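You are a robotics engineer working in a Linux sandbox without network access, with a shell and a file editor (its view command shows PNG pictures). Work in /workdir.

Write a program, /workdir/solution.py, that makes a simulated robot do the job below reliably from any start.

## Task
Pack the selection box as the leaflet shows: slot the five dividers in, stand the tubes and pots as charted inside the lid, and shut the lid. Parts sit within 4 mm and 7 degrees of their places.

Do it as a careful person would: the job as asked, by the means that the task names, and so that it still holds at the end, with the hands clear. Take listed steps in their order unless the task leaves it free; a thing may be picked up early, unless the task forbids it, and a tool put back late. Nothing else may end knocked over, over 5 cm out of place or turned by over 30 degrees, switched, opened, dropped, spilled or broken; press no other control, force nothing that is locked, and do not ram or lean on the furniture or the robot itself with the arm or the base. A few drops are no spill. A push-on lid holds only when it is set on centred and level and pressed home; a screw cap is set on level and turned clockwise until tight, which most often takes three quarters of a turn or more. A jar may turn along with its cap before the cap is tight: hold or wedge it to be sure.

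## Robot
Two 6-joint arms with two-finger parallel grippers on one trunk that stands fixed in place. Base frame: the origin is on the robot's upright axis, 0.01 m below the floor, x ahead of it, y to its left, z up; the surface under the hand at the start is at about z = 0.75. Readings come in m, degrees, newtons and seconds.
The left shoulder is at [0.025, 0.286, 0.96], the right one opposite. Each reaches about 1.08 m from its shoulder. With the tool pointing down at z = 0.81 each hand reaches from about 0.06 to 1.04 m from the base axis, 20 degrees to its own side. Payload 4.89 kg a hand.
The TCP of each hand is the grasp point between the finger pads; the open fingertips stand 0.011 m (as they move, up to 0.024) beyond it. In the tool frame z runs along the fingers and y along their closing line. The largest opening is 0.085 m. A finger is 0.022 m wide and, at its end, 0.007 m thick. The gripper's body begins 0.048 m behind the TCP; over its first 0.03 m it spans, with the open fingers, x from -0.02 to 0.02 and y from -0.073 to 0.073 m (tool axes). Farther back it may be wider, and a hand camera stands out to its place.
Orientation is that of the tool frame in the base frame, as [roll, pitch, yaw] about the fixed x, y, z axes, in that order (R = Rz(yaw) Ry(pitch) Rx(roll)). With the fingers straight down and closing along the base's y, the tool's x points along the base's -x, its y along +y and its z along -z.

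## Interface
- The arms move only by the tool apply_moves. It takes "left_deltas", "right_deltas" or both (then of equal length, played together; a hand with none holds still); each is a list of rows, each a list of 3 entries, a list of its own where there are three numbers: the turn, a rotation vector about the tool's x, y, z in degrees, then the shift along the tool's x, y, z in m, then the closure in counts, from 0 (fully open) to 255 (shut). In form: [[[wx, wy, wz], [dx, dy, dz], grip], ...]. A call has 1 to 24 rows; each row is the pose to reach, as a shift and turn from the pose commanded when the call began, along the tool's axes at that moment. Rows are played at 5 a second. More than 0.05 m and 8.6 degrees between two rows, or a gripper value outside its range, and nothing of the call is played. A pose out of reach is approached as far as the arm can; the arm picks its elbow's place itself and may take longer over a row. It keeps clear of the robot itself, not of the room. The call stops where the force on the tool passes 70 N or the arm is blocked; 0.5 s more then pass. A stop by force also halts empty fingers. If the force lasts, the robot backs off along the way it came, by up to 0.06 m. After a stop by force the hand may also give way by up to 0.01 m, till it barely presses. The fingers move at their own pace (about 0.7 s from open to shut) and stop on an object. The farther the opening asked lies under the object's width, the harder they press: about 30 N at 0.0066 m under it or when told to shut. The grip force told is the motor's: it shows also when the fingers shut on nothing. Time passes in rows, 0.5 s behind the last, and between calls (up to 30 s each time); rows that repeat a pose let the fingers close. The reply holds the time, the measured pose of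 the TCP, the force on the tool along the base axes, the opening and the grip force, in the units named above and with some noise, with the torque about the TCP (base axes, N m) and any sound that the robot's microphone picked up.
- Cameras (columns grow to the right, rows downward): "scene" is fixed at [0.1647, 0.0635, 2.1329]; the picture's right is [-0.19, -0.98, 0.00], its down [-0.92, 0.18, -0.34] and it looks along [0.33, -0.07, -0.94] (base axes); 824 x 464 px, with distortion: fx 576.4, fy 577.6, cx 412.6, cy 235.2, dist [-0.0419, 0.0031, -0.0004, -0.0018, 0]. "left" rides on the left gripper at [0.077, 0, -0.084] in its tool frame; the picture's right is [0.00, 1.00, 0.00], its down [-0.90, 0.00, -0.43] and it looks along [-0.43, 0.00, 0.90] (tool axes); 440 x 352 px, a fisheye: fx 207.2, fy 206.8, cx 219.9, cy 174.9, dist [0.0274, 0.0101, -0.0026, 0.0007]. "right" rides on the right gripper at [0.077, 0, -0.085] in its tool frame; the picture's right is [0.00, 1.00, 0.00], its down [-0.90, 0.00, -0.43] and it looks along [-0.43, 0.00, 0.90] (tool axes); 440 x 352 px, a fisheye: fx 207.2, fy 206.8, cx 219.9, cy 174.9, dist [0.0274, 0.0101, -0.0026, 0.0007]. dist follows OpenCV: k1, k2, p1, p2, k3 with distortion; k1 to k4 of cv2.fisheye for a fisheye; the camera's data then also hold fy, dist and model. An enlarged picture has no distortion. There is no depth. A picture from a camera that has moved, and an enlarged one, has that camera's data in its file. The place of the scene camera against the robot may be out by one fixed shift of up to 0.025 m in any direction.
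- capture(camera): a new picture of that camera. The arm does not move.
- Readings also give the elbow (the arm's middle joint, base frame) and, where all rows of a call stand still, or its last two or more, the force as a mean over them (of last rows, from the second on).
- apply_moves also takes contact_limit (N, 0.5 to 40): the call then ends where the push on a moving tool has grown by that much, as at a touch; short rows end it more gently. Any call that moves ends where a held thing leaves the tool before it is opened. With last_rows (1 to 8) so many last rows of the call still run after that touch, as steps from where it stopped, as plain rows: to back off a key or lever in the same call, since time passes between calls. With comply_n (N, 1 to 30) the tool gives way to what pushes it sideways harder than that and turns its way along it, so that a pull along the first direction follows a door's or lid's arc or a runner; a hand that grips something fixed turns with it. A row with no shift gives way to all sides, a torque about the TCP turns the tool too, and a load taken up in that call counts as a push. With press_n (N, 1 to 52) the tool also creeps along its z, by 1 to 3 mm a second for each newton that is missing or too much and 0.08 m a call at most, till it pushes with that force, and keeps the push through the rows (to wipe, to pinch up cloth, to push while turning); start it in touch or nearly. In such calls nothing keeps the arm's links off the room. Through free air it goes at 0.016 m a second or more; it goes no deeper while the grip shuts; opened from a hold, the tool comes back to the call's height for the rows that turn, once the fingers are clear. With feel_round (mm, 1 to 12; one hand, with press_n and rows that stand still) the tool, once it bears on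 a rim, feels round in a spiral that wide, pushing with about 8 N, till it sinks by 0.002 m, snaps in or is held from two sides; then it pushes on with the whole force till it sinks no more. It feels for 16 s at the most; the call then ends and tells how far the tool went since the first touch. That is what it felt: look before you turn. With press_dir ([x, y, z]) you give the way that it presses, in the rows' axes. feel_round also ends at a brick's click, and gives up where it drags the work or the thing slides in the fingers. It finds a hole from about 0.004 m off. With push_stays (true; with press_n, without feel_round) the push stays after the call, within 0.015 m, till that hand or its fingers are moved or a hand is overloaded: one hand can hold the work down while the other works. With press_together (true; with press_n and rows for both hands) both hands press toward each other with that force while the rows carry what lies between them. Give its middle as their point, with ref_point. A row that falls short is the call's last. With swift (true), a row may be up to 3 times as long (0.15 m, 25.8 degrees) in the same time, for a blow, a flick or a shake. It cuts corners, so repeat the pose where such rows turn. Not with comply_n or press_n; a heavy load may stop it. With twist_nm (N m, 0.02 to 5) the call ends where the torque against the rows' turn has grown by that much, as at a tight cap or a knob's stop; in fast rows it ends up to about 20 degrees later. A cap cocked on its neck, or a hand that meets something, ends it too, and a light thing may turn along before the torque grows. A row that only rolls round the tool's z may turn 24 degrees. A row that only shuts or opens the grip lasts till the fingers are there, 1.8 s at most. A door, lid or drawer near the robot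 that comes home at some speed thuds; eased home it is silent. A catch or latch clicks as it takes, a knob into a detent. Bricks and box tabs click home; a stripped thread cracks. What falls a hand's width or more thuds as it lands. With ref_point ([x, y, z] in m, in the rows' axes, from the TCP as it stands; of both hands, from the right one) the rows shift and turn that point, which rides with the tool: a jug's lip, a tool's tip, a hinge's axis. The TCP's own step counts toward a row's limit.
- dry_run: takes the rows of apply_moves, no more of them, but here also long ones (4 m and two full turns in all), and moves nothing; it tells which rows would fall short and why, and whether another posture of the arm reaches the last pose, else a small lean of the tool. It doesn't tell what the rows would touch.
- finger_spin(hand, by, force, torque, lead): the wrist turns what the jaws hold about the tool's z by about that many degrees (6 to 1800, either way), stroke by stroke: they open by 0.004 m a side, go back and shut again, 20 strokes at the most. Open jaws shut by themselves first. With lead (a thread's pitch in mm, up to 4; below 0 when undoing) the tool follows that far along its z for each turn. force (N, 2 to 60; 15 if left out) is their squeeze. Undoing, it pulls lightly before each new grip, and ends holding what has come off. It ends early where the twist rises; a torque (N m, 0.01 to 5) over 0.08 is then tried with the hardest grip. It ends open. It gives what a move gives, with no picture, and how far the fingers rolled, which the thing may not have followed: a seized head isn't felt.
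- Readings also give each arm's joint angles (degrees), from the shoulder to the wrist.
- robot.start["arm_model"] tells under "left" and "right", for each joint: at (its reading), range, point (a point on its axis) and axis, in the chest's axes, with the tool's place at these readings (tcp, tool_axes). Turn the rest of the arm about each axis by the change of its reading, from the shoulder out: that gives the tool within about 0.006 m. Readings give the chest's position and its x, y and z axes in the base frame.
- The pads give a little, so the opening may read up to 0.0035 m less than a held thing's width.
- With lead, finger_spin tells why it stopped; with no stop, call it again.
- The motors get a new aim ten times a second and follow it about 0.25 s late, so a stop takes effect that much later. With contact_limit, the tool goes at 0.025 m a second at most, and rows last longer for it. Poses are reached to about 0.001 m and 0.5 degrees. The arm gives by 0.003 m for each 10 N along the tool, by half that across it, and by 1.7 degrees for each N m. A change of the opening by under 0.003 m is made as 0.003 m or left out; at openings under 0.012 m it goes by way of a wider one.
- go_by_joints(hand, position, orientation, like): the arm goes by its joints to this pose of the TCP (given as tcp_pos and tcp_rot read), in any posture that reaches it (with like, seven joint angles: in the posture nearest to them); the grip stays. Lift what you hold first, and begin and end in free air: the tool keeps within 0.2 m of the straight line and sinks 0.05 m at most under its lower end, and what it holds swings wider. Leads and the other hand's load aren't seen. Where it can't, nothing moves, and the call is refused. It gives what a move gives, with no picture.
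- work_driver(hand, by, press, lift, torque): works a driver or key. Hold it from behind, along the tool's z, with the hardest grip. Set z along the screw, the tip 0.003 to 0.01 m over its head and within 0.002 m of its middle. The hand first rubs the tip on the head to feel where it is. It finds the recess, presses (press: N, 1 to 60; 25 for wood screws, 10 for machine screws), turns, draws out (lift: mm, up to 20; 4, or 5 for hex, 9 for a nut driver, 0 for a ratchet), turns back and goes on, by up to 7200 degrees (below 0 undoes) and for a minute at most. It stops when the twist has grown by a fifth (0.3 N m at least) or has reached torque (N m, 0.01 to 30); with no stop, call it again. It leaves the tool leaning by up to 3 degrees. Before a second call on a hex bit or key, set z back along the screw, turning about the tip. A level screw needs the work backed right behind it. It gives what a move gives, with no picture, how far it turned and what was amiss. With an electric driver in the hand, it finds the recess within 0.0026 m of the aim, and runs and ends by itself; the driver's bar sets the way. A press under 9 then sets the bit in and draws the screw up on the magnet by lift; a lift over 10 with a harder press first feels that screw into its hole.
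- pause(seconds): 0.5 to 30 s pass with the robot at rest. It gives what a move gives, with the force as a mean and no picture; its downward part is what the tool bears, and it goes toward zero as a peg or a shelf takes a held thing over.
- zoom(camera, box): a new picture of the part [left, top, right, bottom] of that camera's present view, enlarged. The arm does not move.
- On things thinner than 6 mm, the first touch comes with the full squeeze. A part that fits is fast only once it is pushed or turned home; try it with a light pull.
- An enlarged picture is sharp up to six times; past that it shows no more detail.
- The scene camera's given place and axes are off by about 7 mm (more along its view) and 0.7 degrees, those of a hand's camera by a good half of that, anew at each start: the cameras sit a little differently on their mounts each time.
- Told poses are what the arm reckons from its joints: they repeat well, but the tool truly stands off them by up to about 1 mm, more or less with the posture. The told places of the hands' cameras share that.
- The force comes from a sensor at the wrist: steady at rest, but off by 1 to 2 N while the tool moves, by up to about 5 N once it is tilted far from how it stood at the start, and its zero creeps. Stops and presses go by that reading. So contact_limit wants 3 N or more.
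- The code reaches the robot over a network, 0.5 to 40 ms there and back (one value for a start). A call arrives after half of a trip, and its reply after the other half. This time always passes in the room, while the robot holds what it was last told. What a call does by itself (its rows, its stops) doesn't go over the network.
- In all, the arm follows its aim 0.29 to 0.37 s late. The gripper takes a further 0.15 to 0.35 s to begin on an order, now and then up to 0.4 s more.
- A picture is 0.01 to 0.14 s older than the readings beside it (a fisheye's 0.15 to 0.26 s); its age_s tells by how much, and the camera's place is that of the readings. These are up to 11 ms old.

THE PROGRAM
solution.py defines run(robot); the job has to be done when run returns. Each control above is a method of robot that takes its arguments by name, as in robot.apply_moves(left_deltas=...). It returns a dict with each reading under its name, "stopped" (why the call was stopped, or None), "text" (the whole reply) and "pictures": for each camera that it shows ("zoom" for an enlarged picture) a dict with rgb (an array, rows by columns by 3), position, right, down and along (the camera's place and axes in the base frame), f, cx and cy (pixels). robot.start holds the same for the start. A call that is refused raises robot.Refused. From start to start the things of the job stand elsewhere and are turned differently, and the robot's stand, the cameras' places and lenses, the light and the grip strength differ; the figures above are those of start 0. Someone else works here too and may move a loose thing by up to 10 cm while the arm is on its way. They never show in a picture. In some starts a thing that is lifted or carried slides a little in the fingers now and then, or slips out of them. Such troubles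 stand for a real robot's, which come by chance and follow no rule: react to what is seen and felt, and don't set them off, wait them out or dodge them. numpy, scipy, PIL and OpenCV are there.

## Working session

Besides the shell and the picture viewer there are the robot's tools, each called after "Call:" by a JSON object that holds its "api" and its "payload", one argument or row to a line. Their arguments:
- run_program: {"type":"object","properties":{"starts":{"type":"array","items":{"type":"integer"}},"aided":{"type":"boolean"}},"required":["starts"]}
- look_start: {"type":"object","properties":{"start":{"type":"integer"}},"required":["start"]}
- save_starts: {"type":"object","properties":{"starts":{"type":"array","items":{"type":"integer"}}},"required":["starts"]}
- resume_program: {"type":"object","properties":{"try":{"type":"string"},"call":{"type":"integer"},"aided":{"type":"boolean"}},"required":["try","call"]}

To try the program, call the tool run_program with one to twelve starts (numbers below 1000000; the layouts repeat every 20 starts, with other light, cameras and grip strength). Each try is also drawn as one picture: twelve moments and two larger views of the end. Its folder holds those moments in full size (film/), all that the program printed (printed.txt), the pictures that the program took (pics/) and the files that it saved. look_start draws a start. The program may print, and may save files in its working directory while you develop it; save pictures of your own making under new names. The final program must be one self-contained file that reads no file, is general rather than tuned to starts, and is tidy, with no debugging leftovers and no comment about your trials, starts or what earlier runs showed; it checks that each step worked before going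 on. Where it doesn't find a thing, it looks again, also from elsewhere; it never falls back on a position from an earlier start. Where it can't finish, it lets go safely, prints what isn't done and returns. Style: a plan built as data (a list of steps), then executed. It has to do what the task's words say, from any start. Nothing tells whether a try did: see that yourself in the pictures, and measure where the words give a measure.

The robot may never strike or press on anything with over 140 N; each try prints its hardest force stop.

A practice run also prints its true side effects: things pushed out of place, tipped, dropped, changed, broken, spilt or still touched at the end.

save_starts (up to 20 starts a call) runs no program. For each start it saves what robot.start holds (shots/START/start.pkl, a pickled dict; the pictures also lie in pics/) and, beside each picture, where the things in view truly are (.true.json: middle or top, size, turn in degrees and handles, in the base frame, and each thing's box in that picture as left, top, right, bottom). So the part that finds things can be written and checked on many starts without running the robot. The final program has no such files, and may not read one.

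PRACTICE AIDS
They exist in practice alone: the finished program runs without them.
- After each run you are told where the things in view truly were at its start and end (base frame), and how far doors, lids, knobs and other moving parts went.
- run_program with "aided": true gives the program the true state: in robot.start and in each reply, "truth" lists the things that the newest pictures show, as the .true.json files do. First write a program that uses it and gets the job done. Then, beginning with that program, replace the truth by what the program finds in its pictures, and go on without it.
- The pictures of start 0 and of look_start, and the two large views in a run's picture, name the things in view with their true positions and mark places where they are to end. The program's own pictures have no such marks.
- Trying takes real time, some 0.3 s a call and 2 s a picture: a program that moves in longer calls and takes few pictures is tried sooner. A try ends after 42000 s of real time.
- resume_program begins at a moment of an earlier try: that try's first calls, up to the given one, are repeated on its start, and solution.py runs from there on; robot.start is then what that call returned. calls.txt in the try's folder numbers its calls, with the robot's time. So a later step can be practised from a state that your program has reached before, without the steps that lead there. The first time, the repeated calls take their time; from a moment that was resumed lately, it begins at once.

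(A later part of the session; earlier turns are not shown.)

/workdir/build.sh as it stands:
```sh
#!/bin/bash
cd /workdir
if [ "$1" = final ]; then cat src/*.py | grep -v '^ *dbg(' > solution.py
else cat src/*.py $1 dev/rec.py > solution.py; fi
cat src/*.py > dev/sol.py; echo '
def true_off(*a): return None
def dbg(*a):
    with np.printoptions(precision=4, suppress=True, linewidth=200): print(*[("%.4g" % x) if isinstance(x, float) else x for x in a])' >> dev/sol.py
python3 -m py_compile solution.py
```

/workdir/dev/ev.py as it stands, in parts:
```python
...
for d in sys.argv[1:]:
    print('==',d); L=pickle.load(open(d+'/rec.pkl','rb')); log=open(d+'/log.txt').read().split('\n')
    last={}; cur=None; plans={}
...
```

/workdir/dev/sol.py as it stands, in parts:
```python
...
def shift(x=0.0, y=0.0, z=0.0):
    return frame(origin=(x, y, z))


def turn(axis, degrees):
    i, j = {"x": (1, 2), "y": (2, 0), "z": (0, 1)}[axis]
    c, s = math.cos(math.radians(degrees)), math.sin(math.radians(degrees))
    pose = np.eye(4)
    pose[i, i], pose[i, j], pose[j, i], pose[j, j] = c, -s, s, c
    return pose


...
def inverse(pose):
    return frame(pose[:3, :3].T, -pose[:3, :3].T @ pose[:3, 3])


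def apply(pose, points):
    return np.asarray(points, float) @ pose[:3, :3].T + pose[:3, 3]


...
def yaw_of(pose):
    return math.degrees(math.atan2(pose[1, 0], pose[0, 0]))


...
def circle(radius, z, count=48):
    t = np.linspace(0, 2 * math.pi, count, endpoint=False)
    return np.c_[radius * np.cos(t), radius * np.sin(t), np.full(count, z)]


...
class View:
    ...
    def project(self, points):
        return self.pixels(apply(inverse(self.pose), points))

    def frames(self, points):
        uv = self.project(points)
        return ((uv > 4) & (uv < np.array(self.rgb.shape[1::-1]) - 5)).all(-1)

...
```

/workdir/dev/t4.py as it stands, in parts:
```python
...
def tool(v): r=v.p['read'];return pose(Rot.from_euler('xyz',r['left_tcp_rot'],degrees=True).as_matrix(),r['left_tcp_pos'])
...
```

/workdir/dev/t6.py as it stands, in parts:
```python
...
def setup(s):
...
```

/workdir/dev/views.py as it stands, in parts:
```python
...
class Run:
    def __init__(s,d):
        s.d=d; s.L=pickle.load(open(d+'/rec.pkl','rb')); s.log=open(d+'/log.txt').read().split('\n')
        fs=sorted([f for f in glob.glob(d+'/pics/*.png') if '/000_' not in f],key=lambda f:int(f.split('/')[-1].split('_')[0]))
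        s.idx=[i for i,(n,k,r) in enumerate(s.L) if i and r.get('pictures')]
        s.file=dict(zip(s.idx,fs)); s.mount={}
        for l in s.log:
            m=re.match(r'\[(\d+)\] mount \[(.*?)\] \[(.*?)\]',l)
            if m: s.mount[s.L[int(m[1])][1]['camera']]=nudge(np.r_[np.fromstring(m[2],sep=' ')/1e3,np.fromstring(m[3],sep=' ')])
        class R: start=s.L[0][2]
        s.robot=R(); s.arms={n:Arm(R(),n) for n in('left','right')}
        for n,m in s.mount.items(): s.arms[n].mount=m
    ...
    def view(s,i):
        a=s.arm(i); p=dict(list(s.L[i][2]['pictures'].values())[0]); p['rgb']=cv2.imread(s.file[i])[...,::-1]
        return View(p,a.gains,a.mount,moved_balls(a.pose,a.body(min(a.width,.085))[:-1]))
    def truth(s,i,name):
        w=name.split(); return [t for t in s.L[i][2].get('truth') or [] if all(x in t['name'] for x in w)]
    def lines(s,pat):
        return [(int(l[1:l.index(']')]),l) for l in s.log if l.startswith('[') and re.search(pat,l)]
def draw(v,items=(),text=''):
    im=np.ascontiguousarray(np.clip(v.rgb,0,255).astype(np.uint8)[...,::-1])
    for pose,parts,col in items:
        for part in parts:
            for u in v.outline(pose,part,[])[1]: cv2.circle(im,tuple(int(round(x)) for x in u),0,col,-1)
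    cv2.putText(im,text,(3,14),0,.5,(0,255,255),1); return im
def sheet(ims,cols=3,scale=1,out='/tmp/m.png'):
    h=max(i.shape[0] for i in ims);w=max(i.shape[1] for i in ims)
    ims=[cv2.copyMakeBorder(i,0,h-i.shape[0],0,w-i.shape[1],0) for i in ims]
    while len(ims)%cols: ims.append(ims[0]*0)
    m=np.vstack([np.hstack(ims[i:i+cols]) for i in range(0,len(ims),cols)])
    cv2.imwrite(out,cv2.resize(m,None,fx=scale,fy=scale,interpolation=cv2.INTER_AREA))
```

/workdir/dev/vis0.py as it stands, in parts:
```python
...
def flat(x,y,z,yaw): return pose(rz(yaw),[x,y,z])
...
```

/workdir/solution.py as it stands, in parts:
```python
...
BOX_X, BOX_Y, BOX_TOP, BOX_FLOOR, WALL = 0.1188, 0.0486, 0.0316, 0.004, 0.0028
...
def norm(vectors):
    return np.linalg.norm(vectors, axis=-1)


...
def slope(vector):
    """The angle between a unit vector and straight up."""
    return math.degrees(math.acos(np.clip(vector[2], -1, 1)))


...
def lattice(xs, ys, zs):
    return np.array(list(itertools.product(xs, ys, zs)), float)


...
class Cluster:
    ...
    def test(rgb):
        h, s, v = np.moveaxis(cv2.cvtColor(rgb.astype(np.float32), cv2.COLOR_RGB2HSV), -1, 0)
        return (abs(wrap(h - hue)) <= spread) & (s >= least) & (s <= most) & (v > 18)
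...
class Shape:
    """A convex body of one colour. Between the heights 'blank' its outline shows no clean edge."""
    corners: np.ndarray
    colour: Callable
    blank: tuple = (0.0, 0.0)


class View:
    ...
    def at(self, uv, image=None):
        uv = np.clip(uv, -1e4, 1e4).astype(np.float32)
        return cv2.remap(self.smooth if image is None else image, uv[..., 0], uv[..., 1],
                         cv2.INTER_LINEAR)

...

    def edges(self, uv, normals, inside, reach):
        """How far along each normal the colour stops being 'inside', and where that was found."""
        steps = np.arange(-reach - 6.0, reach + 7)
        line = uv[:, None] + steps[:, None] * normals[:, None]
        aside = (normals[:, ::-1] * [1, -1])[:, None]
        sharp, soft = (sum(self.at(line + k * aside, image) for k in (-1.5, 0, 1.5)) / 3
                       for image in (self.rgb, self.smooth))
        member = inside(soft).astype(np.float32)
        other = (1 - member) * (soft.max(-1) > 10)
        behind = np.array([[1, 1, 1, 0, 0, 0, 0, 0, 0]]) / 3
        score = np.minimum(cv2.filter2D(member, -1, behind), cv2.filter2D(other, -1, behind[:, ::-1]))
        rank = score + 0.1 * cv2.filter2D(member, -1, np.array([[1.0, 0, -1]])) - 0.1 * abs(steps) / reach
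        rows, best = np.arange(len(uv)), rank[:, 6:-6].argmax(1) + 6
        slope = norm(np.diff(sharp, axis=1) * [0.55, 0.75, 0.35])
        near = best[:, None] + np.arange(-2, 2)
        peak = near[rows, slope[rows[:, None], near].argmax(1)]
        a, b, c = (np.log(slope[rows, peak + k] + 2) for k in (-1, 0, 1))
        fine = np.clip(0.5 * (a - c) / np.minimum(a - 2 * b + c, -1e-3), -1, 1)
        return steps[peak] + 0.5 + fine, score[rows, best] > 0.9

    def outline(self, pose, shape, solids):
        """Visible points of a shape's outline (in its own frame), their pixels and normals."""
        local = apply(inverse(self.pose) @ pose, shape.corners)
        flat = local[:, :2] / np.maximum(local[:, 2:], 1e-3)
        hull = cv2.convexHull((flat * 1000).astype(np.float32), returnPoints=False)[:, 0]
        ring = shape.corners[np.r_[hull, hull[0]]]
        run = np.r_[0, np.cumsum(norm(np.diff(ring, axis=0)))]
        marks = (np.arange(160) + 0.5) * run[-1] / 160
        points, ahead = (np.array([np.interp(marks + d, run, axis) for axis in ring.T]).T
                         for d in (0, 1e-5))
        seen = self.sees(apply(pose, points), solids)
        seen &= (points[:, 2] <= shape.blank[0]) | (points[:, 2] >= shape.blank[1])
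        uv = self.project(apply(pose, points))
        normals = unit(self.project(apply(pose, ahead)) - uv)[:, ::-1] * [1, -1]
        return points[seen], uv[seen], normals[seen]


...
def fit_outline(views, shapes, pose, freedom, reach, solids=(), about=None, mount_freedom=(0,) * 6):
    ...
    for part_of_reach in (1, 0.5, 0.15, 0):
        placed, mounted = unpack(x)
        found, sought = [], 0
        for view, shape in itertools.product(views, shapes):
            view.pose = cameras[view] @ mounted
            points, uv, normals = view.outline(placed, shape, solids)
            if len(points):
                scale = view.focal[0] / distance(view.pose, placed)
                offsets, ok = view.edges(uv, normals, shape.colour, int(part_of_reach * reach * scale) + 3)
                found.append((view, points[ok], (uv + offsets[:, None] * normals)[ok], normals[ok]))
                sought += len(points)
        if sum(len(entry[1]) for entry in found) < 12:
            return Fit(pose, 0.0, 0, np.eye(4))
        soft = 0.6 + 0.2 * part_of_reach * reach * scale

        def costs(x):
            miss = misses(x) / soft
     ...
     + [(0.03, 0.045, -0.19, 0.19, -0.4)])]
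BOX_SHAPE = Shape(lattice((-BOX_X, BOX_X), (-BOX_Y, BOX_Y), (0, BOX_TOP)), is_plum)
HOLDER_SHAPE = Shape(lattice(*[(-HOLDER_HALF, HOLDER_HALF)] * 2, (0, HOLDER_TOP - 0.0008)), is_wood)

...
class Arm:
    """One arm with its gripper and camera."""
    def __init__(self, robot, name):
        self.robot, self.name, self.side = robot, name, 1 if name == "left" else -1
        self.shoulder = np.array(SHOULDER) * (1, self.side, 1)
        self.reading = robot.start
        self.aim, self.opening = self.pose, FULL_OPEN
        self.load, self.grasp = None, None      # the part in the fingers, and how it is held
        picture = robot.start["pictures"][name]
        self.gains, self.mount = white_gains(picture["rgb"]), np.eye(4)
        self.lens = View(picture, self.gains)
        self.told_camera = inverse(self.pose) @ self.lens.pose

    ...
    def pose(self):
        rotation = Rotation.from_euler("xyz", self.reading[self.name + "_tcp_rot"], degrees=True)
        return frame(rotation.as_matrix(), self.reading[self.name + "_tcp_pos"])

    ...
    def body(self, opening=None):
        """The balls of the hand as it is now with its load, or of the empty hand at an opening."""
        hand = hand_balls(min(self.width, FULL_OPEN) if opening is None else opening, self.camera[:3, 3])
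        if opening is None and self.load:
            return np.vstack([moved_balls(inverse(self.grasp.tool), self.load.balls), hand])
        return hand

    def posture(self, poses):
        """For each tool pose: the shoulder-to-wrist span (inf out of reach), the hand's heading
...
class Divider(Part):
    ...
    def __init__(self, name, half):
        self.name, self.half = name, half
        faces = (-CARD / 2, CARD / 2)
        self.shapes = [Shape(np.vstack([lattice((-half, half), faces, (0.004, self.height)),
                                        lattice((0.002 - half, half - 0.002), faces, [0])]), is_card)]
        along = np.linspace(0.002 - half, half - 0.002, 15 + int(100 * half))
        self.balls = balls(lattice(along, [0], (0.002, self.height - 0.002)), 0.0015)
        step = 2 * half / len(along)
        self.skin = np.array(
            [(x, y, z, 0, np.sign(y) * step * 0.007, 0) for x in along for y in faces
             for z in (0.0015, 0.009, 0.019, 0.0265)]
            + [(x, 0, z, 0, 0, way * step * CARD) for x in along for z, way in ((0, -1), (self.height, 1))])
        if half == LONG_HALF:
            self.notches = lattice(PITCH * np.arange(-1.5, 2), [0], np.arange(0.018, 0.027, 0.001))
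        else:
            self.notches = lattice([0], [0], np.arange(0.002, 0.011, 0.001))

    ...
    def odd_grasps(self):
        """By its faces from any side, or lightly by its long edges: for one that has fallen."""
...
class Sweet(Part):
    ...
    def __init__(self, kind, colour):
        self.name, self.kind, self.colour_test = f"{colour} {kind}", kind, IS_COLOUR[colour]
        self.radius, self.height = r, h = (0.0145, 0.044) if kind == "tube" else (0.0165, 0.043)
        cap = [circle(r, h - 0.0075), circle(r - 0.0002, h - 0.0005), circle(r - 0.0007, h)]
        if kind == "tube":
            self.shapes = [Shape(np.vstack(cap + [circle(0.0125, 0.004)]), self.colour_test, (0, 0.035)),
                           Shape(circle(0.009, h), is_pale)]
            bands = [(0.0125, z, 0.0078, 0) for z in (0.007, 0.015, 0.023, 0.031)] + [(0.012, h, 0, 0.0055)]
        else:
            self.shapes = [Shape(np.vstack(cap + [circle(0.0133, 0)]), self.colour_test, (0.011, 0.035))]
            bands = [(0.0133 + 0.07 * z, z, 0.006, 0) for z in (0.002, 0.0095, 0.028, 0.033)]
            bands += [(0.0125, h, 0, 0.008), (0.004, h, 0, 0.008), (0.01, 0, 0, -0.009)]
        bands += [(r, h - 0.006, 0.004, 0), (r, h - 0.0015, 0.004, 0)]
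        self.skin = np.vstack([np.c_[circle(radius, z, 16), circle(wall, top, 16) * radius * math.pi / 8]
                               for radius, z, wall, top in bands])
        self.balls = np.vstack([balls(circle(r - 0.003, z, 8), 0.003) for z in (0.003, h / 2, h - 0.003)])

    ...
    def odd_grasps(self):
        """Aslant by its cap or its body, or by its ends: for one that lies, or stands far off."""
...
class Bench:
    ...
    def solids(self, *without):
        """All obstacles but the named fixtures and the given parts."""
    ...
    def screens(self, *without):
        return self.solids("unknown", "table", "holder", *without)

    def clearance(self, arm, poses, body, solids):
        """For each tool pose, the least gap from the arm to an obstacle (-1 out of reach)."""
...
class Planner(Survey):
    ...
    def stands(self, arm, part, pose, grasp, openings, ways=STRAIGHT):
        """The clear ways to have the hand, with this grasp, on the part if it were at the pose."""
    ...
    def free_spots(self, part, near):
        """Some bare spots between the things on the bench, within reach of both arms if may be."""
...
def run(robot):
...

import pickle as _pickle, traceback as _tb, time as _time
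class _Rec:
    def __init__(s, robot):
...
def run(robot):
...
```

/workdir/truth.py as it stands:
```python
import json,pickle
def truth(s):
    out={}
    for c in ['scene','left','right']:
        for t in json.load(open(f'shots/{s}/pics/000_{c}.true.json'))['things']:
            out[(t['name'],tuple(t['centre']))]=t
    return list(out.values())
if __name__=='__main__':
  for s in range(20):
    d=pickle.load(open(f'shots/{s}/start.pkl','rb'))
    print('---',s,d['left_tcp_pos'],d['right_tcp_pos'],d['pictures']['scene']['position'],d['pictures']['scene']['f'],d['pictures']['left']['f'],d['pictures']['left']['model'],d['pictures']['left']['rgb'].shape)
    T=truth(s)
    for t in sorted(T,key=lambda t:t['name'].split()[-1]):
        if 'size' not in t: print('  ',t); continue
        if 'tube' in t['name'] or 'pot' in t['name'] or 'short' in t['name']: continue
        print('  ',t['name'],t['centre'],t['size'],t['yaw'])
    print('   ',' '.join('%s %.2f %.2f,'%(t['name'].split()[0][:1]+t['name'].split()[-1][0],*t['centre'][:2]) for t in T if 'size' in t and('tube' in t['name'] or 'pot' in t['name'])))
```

```bash
cd /workdir && cat > dev/t7.py <<'E'
from views import *
np.set_printoptions(precision=1,suppress=True,linewidth=200)
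r=Run('runs/011_start118'); b=r.truth(209,'selection box')[0]; box=shift(*b['centre'][:2],b['foot_top_z'][0])@turn('z',b['yaw'])
a=r.arms['left']
for i in range(209,224):
    n,k,q=r.L[i]
    if 'left_tcp_pos' in q:
        a.reading=q; P=inverse(box)@a.pose
        print(i,n,len(k.get('left_deltas',[])),P[:3,3]*1e3,round(yaw_of(P)),np.array(q['left_ft_force']),q['left_gripper_width'],(q.get('stopped') or '')[:30],[(t['centre'],t['yaw']) for t in r.truth(i,'selection box')])
print(apply(inverse(box),r.truth(213,'purple tube')[0]['centre'])*1e3)
sheet([draw(r.view(i)) for i in (213,223,229)])
for s in (102,107,103,114):
    r=Run(f'runs/011_start{s}')
    for i,l in r.lines('PLAN'):
        if '[0. 0. 0.]' not in l and '[-0. -0.  0.]' not in l: print(s,l)
E
python3 dev/t7.py; grep -h "lid\|INSPECT\|FAIL\|MOVED\|LOCATE\|ASIDE" runs/011_start1{03,07,14}/log.txt
```

```text
[366] INSPECT [0.7, 1.0, 0.6, 0.2, 0.4, 1.4, 0.8, 1.7, 0.4, 1.7]
[370] lid end [-0.4488  0.0538  1.6779]
[375] lid shut? 33 1
[428] INSPECT [0.4, 0.4, 0.6, 0.8, 0.3, 0.8, 1.1, 0.4, 0.7, 1.2]
[435] lid end [0.8561 1.3579 1.981 ]
[439] lid shut? 33 1
[213] MOVED green tube
[403] INSPECT [0.6, 0.8, 0.7, 0.5, 0.2, 0.9, 0.4, 1.0, 0.9, 1.1]
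[407] lid end [0.0071 1.3543 2.2945]
[411] lid shut? 33 1Traceback (most recent call last):
  File "/workdir/dev/t7.py", line 9, in <module>
    print(i,n,len(k.get('left_deltas',[])),P[:3,3]*1e3,round(yaw_of(P)),np.array(q['left_ft_force']),q['left_gripper_width'],(q.get('stopped') or '')[:30],[(t['centre'],t['yaw']) for t in r.truth(i,'selection box')])
                                                                                                                                                                         ~^^^^^^^
KeyError: 'yaw'
```

View /tmp/m.png

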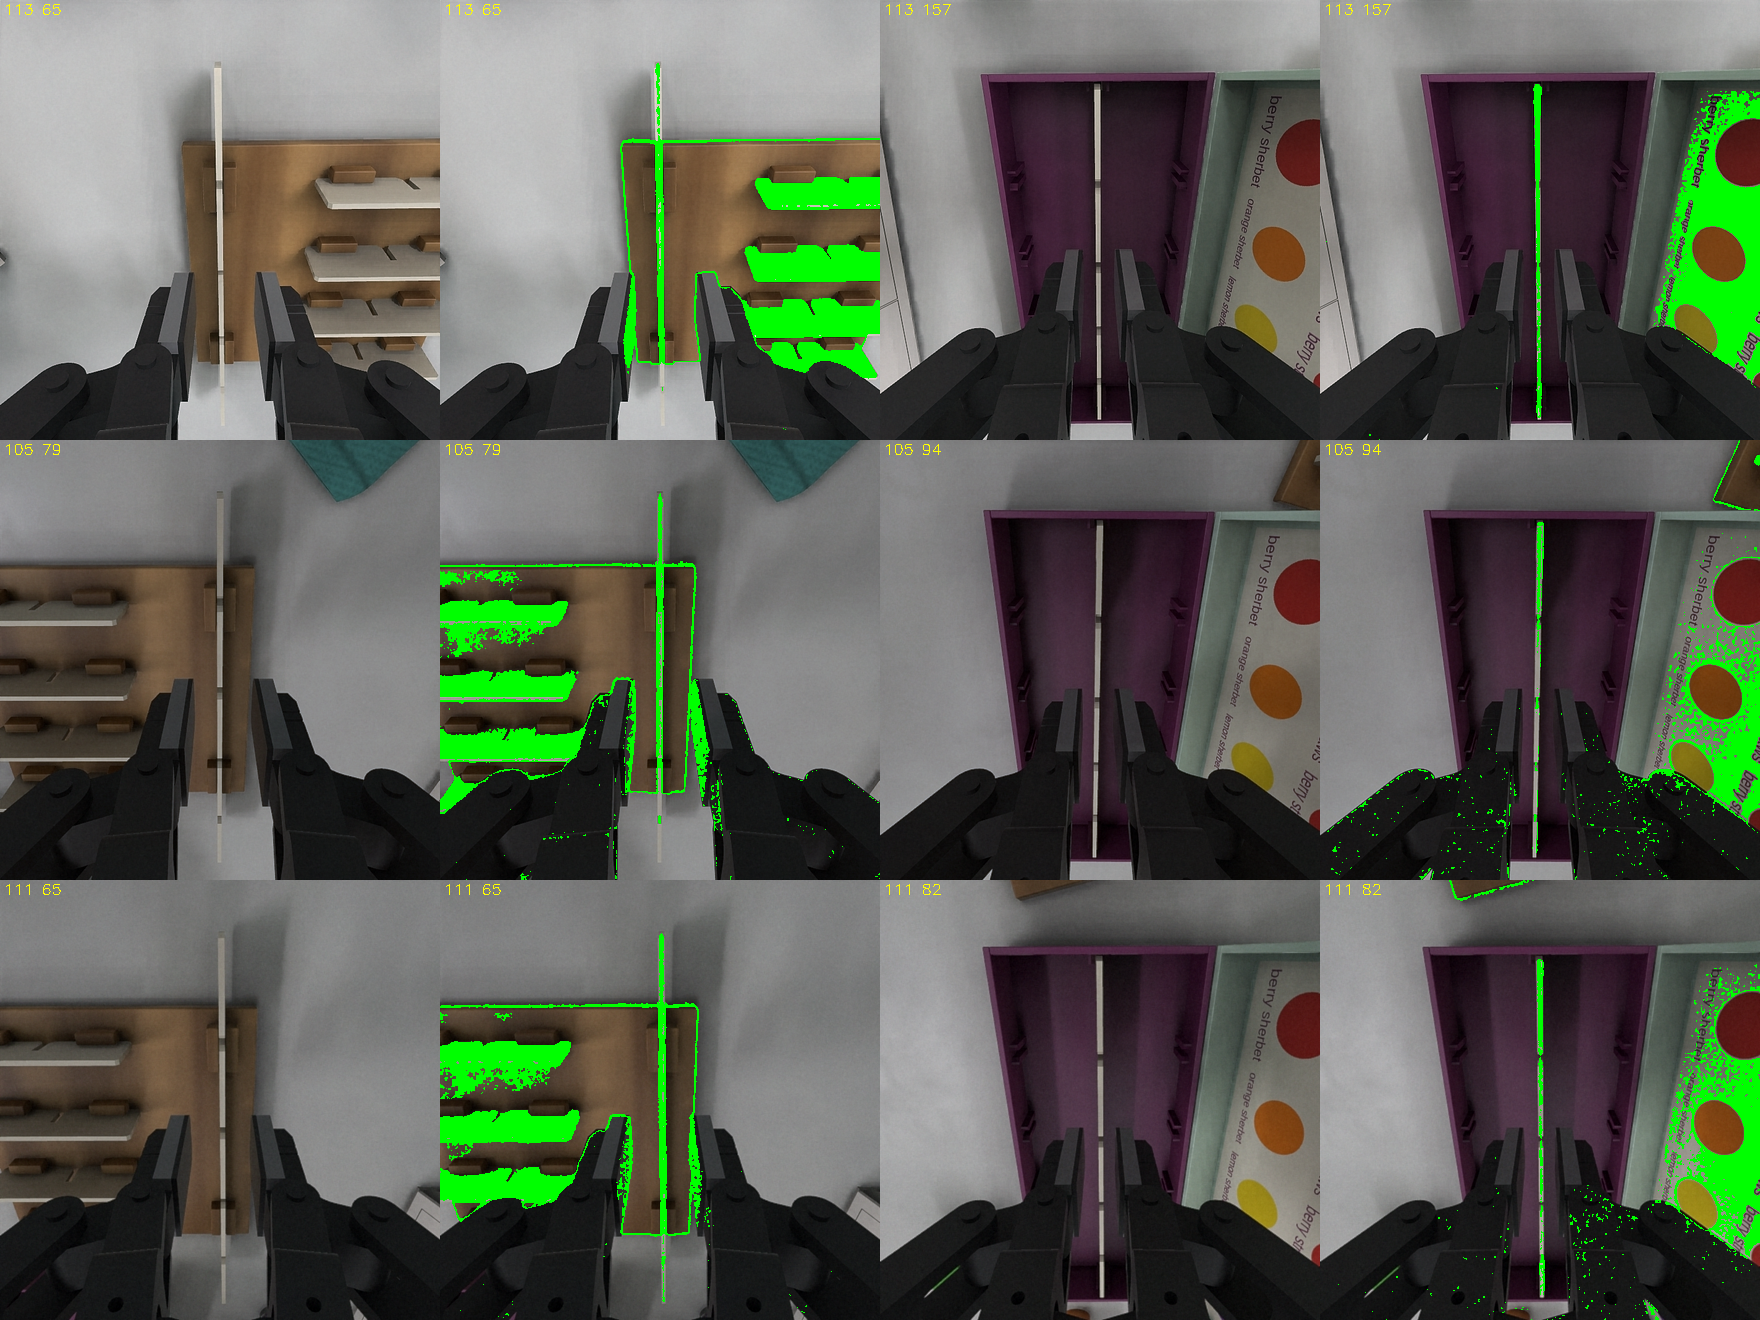

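```bash
cd /workdir && sed -i "s/\[(t\['centre'\],t\['yaw'\]) for t in r.truth(i,'selection box')\]/[(t['centre'],t.get('yaw')) for t in r.truth(i,'selection box')][:1]/" dev/t7.py && python3 dev/t7.py
```

```text
210 apply_moves 11 [ -7.5  52.1 162.2] -169 [ 0.6 -0.1  0. ] 0.0553  [([0.727, 0.239, 0.756], -82.0)]
211 apply_moves 11 [ 78.6  80.2 217.8] 112 [ 0.4 -0.1  0.1] 0.0553  [([0.727, 0.239, 0.756], -82.0)]
212 pause 0 [ 78.6  80.1 217.8] 112 [ 0.4 -0.4  0.1] 0.0553  [([0.727, 0.239, 0.756], -82.0)]
214 apply_moves 14 [ 60.6 121.4 168.6] -146 [ 0.4 -0.4  0.2] 0.0553  [([0.727, 0.239, 0.756], -82.0)]
215 apply_moves 14 [ 46.4 152.9 109.9] -68 [0.7 0.1 0.8] 0.0553  [([0.727, 0.239, 0.756], -82.0)]
216 pause 0 [ 46.4 152.9 110.1] -68 [ 0.2 -0.2  1. ] 0.0553  [([0.727, 0.239, 0.756], -82.0)]
217 apply_moves 11 [ 46.4 152.9  59.1] -68 [ 0.6 -0.5  0.1] 0.0553  [([0.727, 0.239, 0.756], -82.0)]
218 apply_moves 10 [ 63.6 111.2  55.5] -68 [1.5 0.2 0.6] 0.0553  [([0.695, 0.241, 0.756], -91.0)]
219 apply_moves 2 [ 63.4 111.4  54.4] -68 [ 0.7 -0.2 -0.2] 0.0289  [([0.695, 0.241, 0.756], -91.0)]
220 apply_moves 12 [ 46.5 152.8 109.7] -68 [ 0.9 -0.7 -0.5] 0.0289  [([0.695, 0.241, 0.756], -91.0)]
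221 apply_moves 16 [-47.2  25.  107.8] -59 [0.7 0.  0.1] 0.0289  [([0.695, 0.241, 0.756], -91.0)]
222 pause 0 [-47.2  24.9 107.8] -59 [ 0.4 -0.1  0.1] 0.0289  [([0.695, 0.241, 0.756], -91.0)]
[ 63.  110.3  22. ]
102 [276] PLAN orange pot right 2.679 tilt 0 w 0.033 -2.79e-18 15 0.059 [0.0435 0.0116 0.0045]
107 [343] PLAN orange pot left 2.716 tilt 0 w 0.033 -2.79e-18 -165 0.059 [0.0241 0.0065 0.0025]
114 [184] PLAN short divider left 4.328 tilt 22 w 0.0027 0.02993 9.32 0.022 [0.    0.    0.012]
```

View /tmp/m.png

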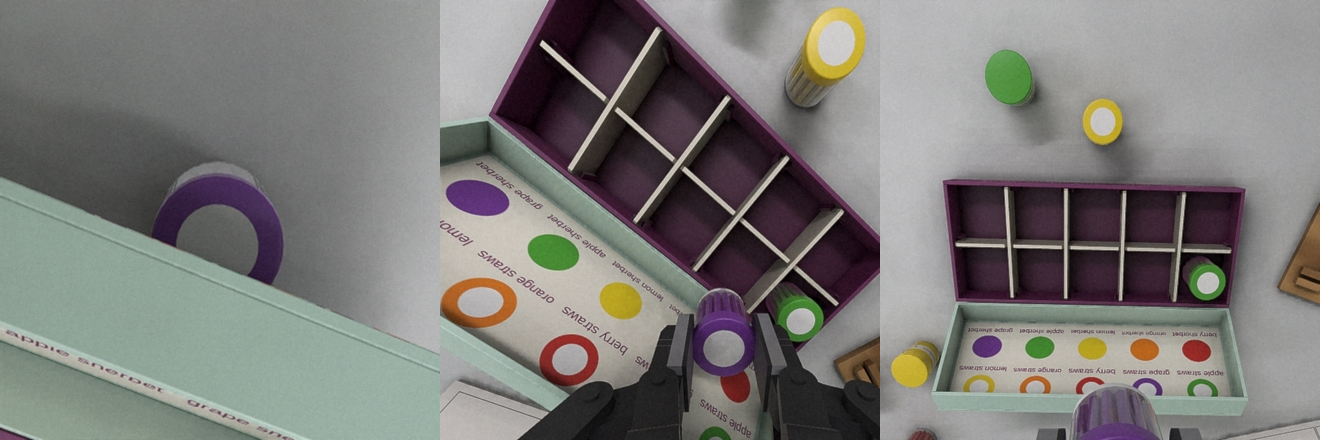

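```bash
cd /workdir && cat dev/replay.py; cp dev/sol.py /tmp/sol011.py; ls runs/011_start118
```

```text
calls.txt
film
film.png
log.txt
pics
printed.txt
rec.pkl
solution.pycat: dev/replay.py: No such file or directory
```

```bash
cd /workdir && cat > dev/replay.py <<'E'
"""replay(dir, upto, code=None): reruns a try offline on its recorded replies; returns (module, packer) when call upto+1 is asked for."""
import sys,pickle,glob,types,cv2,numpy as np
class Stop(BaseException): pass
class Refused(Exception): pass
def replay(d,upto,code=None,show=10**9):
    L=pickle.load(open(d+'/rec.pkl','rb'))
    fs=sorted([f for f in glob.glob(d+'/pics/*.png') if '/000_' not in f],key=lambda f:int(f.split('/')[-1].split('_')[0]))
    file=dict(zip([i for i,(n,k,r) in enumerate(L) if i and r.get('pictures')],fs))
    src=open(code or d+'/solution.py').read().split('\nimport pickle as _pickle')[0]
    m=types.ModuleType('rs'); sys.modules['rs']=m; exec(compile(src,code or d+'/solution.py','exec'),m.__dict__)
    class Rb:
        start=L[0][2]; i=0
        def __getattr__(s,name):
            def call(**kw):
                if s.i>=upto: raise Stop
                s.i+=1; n,k,r=L[s.i]
                if n!=name: print('DIVERGED at',s.i,n,name); raise Stop
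                if r.get('refused'): raise Refused(r['refused'])
                for p in r.get('pictures',{}).values(): p['rgb']=cv2.imread(file[s.i])[...,::-1]
                return r
            return call
    Rb.Refused=Refused; rb=Rb(); P=[]
    def dbg(*a):
        if rb.i>=show:
            with np.printoptions(precision=4,suppress=True,linewidth=200): print('[%d]'%rb.i,*[("%.4g"%x) if isinstance(x,float) else x for x in a])
    m.dbg=dbg; m.true_off=lambda *a:None
    mk=m.make_plan; m.make_plan=lambda p:(P.append(p),mk(p))[1]
    try: m.run(rb)
    except Stop: pass
    return m,P[0]
E
cat > dev/t7.py <<'E'
from replay import *
m,p=replay('runs/011_start118',259)
np.set_printoptions(precision=3,suppress=True,linewidth=200)
t=p.sweets['tube','orange']; print(t.pose[:3,3],p.leaflet[:3,3],m.yaw_of(p.leaflet),m.apply(m.inverse(p.leaflet),t.pose[:3,3]))
print([(s.name,s.pose[:2,3]) for s in p.sweets.values()])
print(list(p.free_spots(t,t.pose[:3,3])))
for a in p.arms:
    for g in t.odd_grasps():
        st=p.stands(a,t,t.pose,g,g.openings,m.SLANTING)
        lows=np.array([t.pose@m.turn('z',y)@g.tool for y in t.yaws]); ok=np.isfinite(a.posture(lows)[0])
        if ok.any() and m.slope(-g.tool[:3,2])<66:
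            print(a.name,round(m.slope(-g.tool[:3,2])),len(st),np.array(t.yaws)[ok],p.clearance(a,lows[ok],a.body(.041),p.solids(t)),p.clearance(a,lows[ok],a.body(.041),p.solids(t,'leaflet')))
E
python3 dev/t7.py
```

```text
fill cell 2 of the back row: the box had moved
fill cell 4 of the back row: no hand can get at the orange tube
fill cell 4 of the back row: no hand can get at the orange tube
fill cell 4 of the back row: no hand can get at the orange tube
fill cell 4 of the back row: no hand can get at the orange tube
[1.059 0.114 0.74 ] [0.964 0.326 0.745] 12.0 [ 0.049 -0.227 -0.005]
[('red tube', array([0.719, 0.241])), ('orange tube', array([1.059, 0.114])), ('yellow tube', array([0.605, 0.248])), ('green tube', array([0.721, 0.334])), ('purple tube', array([0.72 , 0.288])), ('red pot', array([ 0.666, -0.013])), ('orange pot', array([0.823, 0.005])), ('yellow pot', array([0.802, 0.074])), ('green pot', array([0.577, 0.183])), ('purple pot', array([ 0.86 , -0.069]))]
[array([0.58, 0.05, 0.74]), array([0.94, 0.03, 0.74]), array([ 0.76, -0.05,  0.74])]
left 32 0 [345] [-0.023] [0.026]
left 39 0 [  0 315 330 345] [-0.021 -0.039 -0.028 -0.023] [0.005 0.025 0.014 0.006]
left 39 0 [135 150 180] [-0.039 -0.028 -0.021] [0.025 0.014 0.005]
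left 46 0 [  0  15 315 330 345] [-0.03  -0.018 -0.039 -0.026 -0.029] [-0.03  -0.013  0.001 -0.02  -0.029]
left 46 0 [135 150 180 195] [-0.039 -0.026 -0.03  -0.018] [ 0.001 -0.02  -0.03  -0.013]
left 53 0 [  0  15 315 330 345] [-0.06  -0.04  -0.04  -0.042 -0.055] [-0.06  -0.04  -0.02  -0.042 -0.055]
left 53 0 [135 150 195] [-0.04  -0.042 -0.04 ] [-0.02  -0.042 -0.04 ]
left 60 0 [  0  15 315 330 345] [-0.053 -0.051 -0.041 -0.038 -0.047] [-0.053 -0.051 -0.012 -0.038 -0.047]
left 60 0 [135 150 195] [-0.041 -0.038 -0.051] [-0.012 -0.038 -0.051]
```

View /workdir/shots/18/pics/000_scene.png

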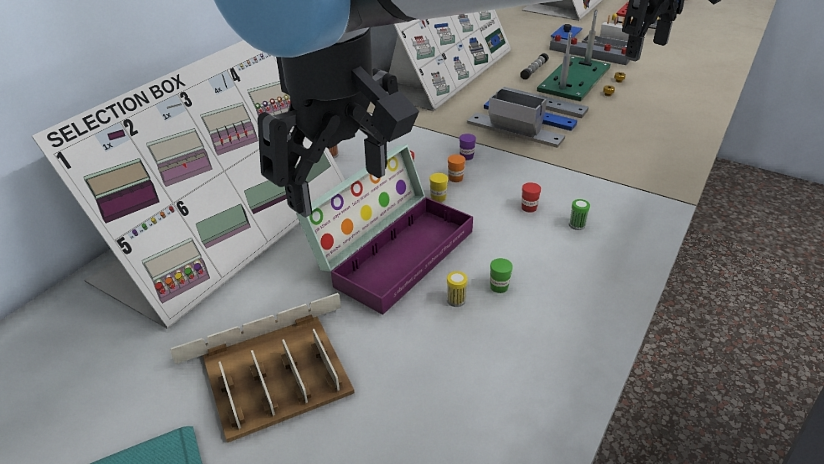

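```bash
cd /workdir && cat > dev/t7.py <<'E'
from views import *
r=Run('runs/011_start118'); leaf=shift(.964,.326,.74)@turn('z',12)
ims=[]
for i in r.idx:
    v=r.view(i)
    if v.frames(np.array([1.059,.114,.76])) and len(ims)<8:
        im=draw(v,text=str(i))
        for a,b in (((0,-.212,0),(0,.212,0)),((0,-.212,0),(0,-.212,.307))):
            for u in v.project(apply(leaf@turn('y',29),np.linspace(a,b,60))): cv2.circle(im,tuple(int(x) for x in u),1,(0,0,255),-1)
        ims.append(im)
sheet(ims,4)
from t6 import setup
p,_=setup(18); print(p.leaflet[:3,3],yaw_of(p.leaflet))
print([t for t in r.L[0][2]['truth'] if 'leaf' in t['name']], {t['name'] for i in r.idx for t in r.L[i][2].get('truth') or []})
E
python3 dev/t7.py
```

```text
[0.912 0.378 0.738] 12.0
[] {'yellow straw tube', 'short divider', 'purple straw tube', 'selection box', 'divider holder', 'green sherbet pot', 'orange sherbet pot', 'selection box lid', 'yellow sherbet pot', 'powder hopper', 'red straw tube', 'green straw tube', 'purple sherbet pot', 'red sherbet pot', 'long divider', 'orange straw tube'}
```

View /tmp/m.png

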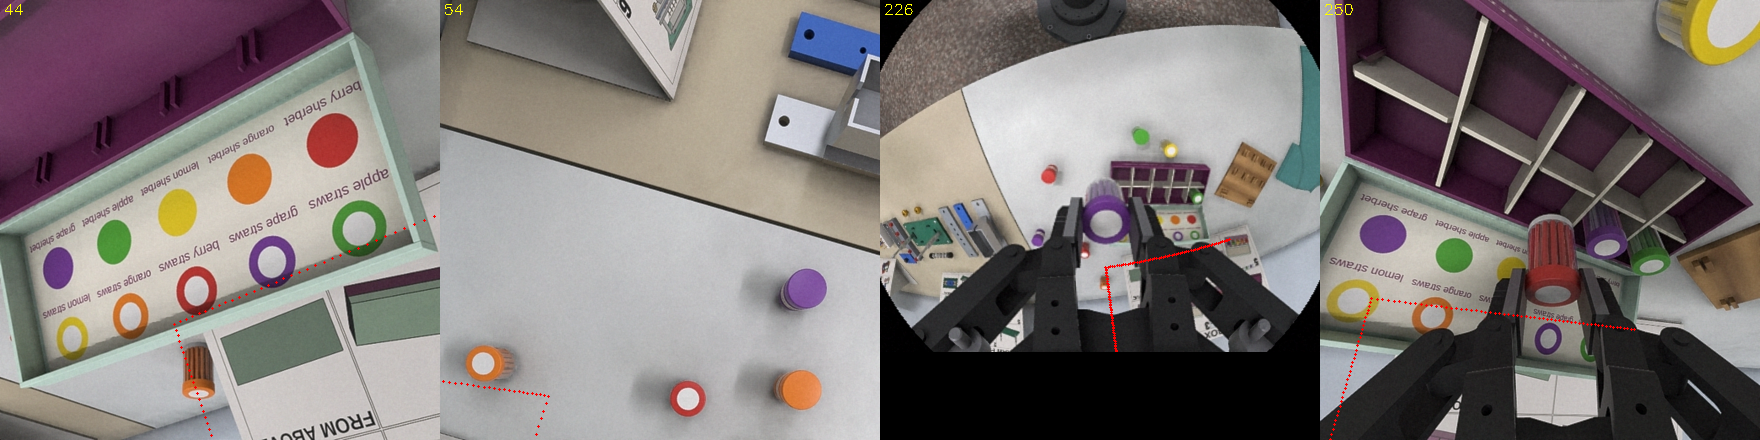

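```bash
cd /workdir && cat > dev/ed.py <<'E'
def sub(p,old,new,upto=None):
    p='/workdir/src/'+p+'.py'; s=open(p).read()
    assert s.count(old)==1,(s.count(old),old)
    if upto: i=s.index(old); old=s[i:s.index(upto,i+1)]
    open(p,'w').write(s.replace(old,new))
G,V,A,P,B,S,K='10_geometry 20_vision 30_arm 40_parts 50_bench 60_survey 70_pack'.split()
E
python3 - <<'E'
import sys; sys.path.insert(0,'dev')
from ed import *
sub(V,"        run = np.r_[0, np.cumsum(norm(np.diff(ring, axis=0)))]\n",
'''        lengths = norm(np.diff(flat[np.r_[hull, hull[0]]], axis=0))
        run = np.r_[0, np.cumsum(np.maximum(lengths, np.minimum(8 * lengths, lengths.mean() / 2)))]
''')
sub(P,"        self.shapes = [Shape(np.vstack([lattice((-half, half)",'''        corners = np.vstack([lattice((-half, half), faces, (0.004, self.height)),
                             lattice((0.002 - half, half - 0.002), faces, [0])])
        self.shapes = [Shape(corners, (is_pale, is_card))]
''',"        along = np.linspace")
sub(V,'''    """A convex body of one colour.''','''    """A convex body that passes colour tests. Between the heights 'blank' it shows no clean edge."""
    corners: np.ndarray
    tests: tuple
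''',"    blank: tuple")
sub(V,"    def edges(self",'''    def edges(self, uv, normals, tests, reach):
        """How far along each normal the colour stops passing one of the tests, and where it does."""
        steps = np.arange(-reach - 6.0, reach + 7)
        line = uv[:, None] + steps[:, None] * normals[:, None]
        aside = (normals[:, ::-1] * [1, -1])[:, None]
        sharp, soft = (sum(self.at(line + k * aside, image) for k in (-1.5, 0, 1.5)) / 3
                       for image in (self.rgb, self.smooth))
        behind, ranks = np.array([[1, 1, 1, 0, 0, 0, 0, 0, 0]]) / 3, []
        for member in (test(soft).astype(np.float32) for test in tests):
            other = (1 - member) * (soft.max(-1) > 10)
            ends = np.minimum(cv2.filter2D(member, -1, behind), cv2.filter2D(other, -1, behind[:, ::-1]))
            ranks.append((ends > 0.9) + 0.1 * cv2.filter2D(member, -1, np.array([[1.0, 0, -1]])))
        rank = np.max([rank - 0.15 * k for k, rank in enumerate(ranks)], 0) - 0.1 * abs(steps) / reach
        rows, best = np.arange(len(uv)), rank[:, 6:-6].argmax(1) + 6
        change = norm(np.diff(sharp, axis=1) * [0.55, 0.75, 0.35])
        near = best[:, None] + np.arange(-2, 2)
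        peak = near[rows, change[rows[:, None], near].argmax(1)]
        a, b, c = (np.log(change[rows, peak + k] + 2) for k in (-1, 0, 1))
        fine = np.clip(0.5 * (a - c) / np.minimum(a - 2 * b + c, -1e-3), -1, 1)
        return steps[peak] + 0.5 + fine, rank[rows, best] > 0.5

''',"    def outline(self")
sub(V,"shape.colour, int(","shape.tests, int(")
sub(V,"(0, BOX_TOP)), is_plum)","(0, BOX_TOP)), (is_plum,))")
sub(V,"0.0008)), is_wood)","0.0008)), (is_wood,))")
sub(P,'''        if kind == "tube":
            self.shapes''','''        tests = (self.colour_test,)
        if kind == "tube":
            self.shapes = [Shape(np.vstack(cap + [circle(0.0125, 0.004)]), tests, (0, 0.035)),
                           Shape(circle(0.009, h), (is_pale,))]
''',"            bands = [(0.0125, z")
sub(P,"0.0133, 0)]), self.colour_test,","0.0133, 0)]), tests,")
E
./build.sh
cat > dev/t8.py <<'E'
# collects (tag, view, part name, prior pose, screens...) of divider fits from recorded runs
from replay import *
import replay as rp, builtins
out=[]
for s in (102,103,105,107,111,113,114,118):
    d=f'runs/011_start{s}'; L=pickle.load(open(d+'/rec.pkl','rb'))
    src=open(d+'/solution.py').read().split('\nimport pickle as _pickle')[0]
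    src+='''
_fo=fit_outline; GOT=[]
def fit_outline(views,shapes,pose,freedom,reach,solids=(),about=None,mount_freedom=(0,)*6):
    if shapes[0].colour is is_card and len(views)==1:
        GOT.append(dict(view=dict(views[0].__dict__),half=shapes[0].corners[:,0].max(),pose=pose,freedom=freedom,reach=reach,solids=[x.__dict__ for x in solids],about=about,truth=NOW[0]))
    return _fo(views,shapes,pose,freedom,reach,solids,about,mount_freedom)
NOW=[0]; _pic=Arm.picture
def picture(s,*a,**k):
    v=_pic(s,*a,**k); NOW[0]=s.robot.i; return v
Arm.picture=picture
'''
    open('/tmp/rs.py','w').write(src)
    m,p=replay(d,{105:95,111:83,113:158}.get(s,205),'/tmp/rs.py')
    for g in m.GOT: g['id']=(s,g['truth']); g['truth']=[t for t in L[g['truth']][2]['truth'] if t['name'].endswith('divider')]
    out+=m.GOT
pickle.dump(out,open('/tmp/div.pkl','wb')); print(len(out))
E
python3 dev/t8.py
cat > dev/t9.py <<'E'
from views import *
def obj(c,d): o=c.__new__(c); o.__dict__.update(d); return o
np.set_printoptions(precision=1,suppress=True)
rows={}
for g in pickle.load(open('/tmp/div.pkl','rb')):
    d=Divider('d',g['half']); v=obj(View,g['view'])
    f=fit_outline([v],d.shapes,g['pose'],g['freedom'],g['reach'],[obj(Solid,x) for x in g['solids']],g['about'])
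    if not g['truth']: continue
    e=[min([(apply(inverse(P),t['centre'])-(0,0,.014))*1e3 for t in g['truth']],key=norm) for P in (g['pose'],f.pose)]
    kind=('long ' if g['half']>.1 else 'short ')+('hand' if g['freedom'][2] else 'box' if g['reach']>.004 else 'holder')
    rows.setdefault(kind,[]).append((e[0][0],e[0][1],e[1][0],e[1][1],f.share,f.count))
    if f.share<.55 or abs(e[1][:2]).max()>1.6: print(g['id'],kind,e[0],e[1],round(f.share,2),f.count)
np.set_printoptions(precision=2)
for k,r in rows.items(): r=np.array(r); r=r[abs(r[:,:2]).max(1)<10]; print(k,len(r),'rms',np.sqrt((r[:,:4]**2).mean(0)),'mean',r[:,:4].mean(0),'min',r[:,4:].min(0))
E
python3 dev/t9.py
```

```text
slot in the long divider: the long divider could not be made out
99
(102, 63) long holder [ 0.2 -0.   1.1] [-3.6 -0.1  1.1] 0.65 104
(102, 79) long box [0.1 0.2 0.7] [ 2.8 -0.3  0.7] 0.98 137
(102, 100) short box [ 0.1 -0.3  0.7] [ 2.  -0.6  0.7] 0.92 100
(102, 121) short box [-1.1 -0.   0.7] [ 2.  -0.7  0.7] 0.92 108
(102, 142) short box [-0.6 -1.5  0.7] [ 1.7 -1.1  0.7] 0.76 84
(102, 156) short hand [-0.5 -1.1 -1.8] [-0.5 -1.6 -1.8] 0.89 86
(103, 64) long holder [-0.8  0.9  0.5] [-3.4 -0.6  0.5] 0.56 89
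(103, 79) long box [-0.6  0.7  0.1] [ 1.6 -0.1  0.1] 0.99 140
(103, 108) short holder [1.  0.1 0.5] [1.8 1.  0.5] 0.82 131
(103, 123) short box [ 1.8 -0.4  0.1] [ 1.9 -0.1  0.1] 0.86 137
(103, 145) short box [-0.4 -0.8  0.1] [ 1.9 -1.4  0.1] 0.87 122
(105, 94) long box [ 0.3  0.5 -0.1] [ 2.3  0.4 -0.1] 0.91 136
(107, 57) long holder [-0.3 -0.3  0.4] [-1.8 -0.5  0.4] 0.62 100
(107, 72) long box [-0.6  0.4  0. ] [2.6 0.1 0. ] 0.79 114
(107, 114) short box [-0.9  0.2  0. ] [ 1.9 -0.3  0. ] 0.88 115
(107, 165) short holder [1.3 0.4 0. ] [-1.9  0.3  0. ] 0.86 138
(111, 65) long holder [-0.9 -0.  -0. ] [-3.2 -0.3 -0. ] 0.68 109
(111, 73) long hand [-2.9  0.  -0.2] [-2.  -0.  -0.2] 0.63 62
(113, 65) long holder [0.5 1.  0.3] [ 0.5 -0.6  0.3] 0.45 72
(113, 86) long holder [ 0.2 -0.3  2.3] [ 0.2 -0.4  2.3] 0.46 74
(113, 107) long holder [ 4.  -0.   1.9] [4.  0.7 1.9] 0.46 74
(113, 125) long holder [-5.5 -0.3 -0.5] [-5.5  0.3 -0.5] 0.48 77
(113, 142) long holder [0.  1.6 0.1] [0.  0.6 0.1] 0.45 72
(114, 73) long holder [-1.  -0.1  1.1] [-3.  -0.2  1.1] 0.66 106
(114, 89) long box [-0.9  1.   0.7] [2.2 1.4 0.7] 0.92 147
(114, 136) short box [0.5 0.6 0.7] [3.1 0.5 0.7] 0.88 122
(114, 181) short box [ 1.6 -0.1  0.7] [ 1.7 -0.2  0.7] 0.9 111
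(118, 64) long holder [ 0.9 -0.6  0.3] [-2.5 -1.   0.3] 0.82 131
long holder 12 rms [2.06 0.63 2.92 0.53] mean [-0.31  0.15 -1.63 -0.21] min [ 0.45 72.  ]
long hand 8 rms [1.95 0.41 0.84 0.66] mean [-1.67  0.07 -0.43  0.17] min [ 0.56 62.  ]
long box 8 rms [0.94 0.56 1.99 0.58] mean [-0.61  0.33  1.77  0.16] min [  0.74 114.  ]
short holder 24 rms [0.94 0.64 0.81 0.54] mean [ 0.28  0.03 -0.27  0.06] min [  0.76 105.  ]
short hand 24 rms [0.75 0.6  0.75 0.62] mean [-0.5  -0.03 -0.48 -0.2 ] min [ 0.83 80.  ]
short box 23 rms [1.15 1.35 1.46 0.54] mean [ 0.16  0.12  1.22 -0.26] min [ 0.75 84.  ]
```

```bash
cd /workdir && cat > dev/t7.py <<'E'
from views import *
def obj(c,d): o=c.__new__(c); o.__dict__.update(d); return o
ims=[]
for g in pickle.load(open('/tmp/div.pkl','rb')):
    if g['id'] in [(102,63),(102,71),(102,79),(102,100),(111,73),(114,136),(107,72),(118,64)]:
        v=obj(View,g['view']); h=g['half']
        t=min(g['truth'],key=lambda t:norm(t['centre']-g['pose'][:3,3])); P=g['pose'].copy(); P[:3,3]=np.array(t['centre'])-(0,0,.014)
        e=apply(inverse(P),v.eye); sg=np.sign(e[0]); print(g['id'],e*1e3)
        pts=v.project(apply(P,[(sg*h,0,.028),(sg*h,0,.004),(sg*(h-.002),0,.028)])); c=pts[0].astype(int)
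        im=cv2.resize(draw(v)[c[1]-20:c[1]+20,c[0]-20:c[0]+20],None,fx=8,fy=8,interpolation=cv2.INTER_CUBIC)
        for q,col in zip(pts,((0,0,255),(255,0,0),(0,255,0))): cv2.circle(im,tuple(((q-c+20.5)*8).astype(int).tolist()),2,col,-1)
        cv2.putText(im,str(g['id']),(3,14),0,.5,(0,255,255),1); ims.append(im)
sheet(ims,4)
E
python3 dev/t7.py
```

```text
(102, 63) [-126.77721033    3.89194995  169.36231091]
(102, 71) [-125.4402215     3.65589059  118.97556422]
(102, 79) [-124.05703636    3.68268446  167.13860194]
(102, 100) [-60.00647862   3.27493665 168.30112009]
(107, 72) [-123.40497605   -0.51863378  171.97956023]
(111, 73) [-114.9118487     2.0650412   121.99608766]
(114, 136) [-53.99903701  -1.38074376 160.38098696]
(118, 64) [-117.41605027   -4.4455418   168.42260754]
```

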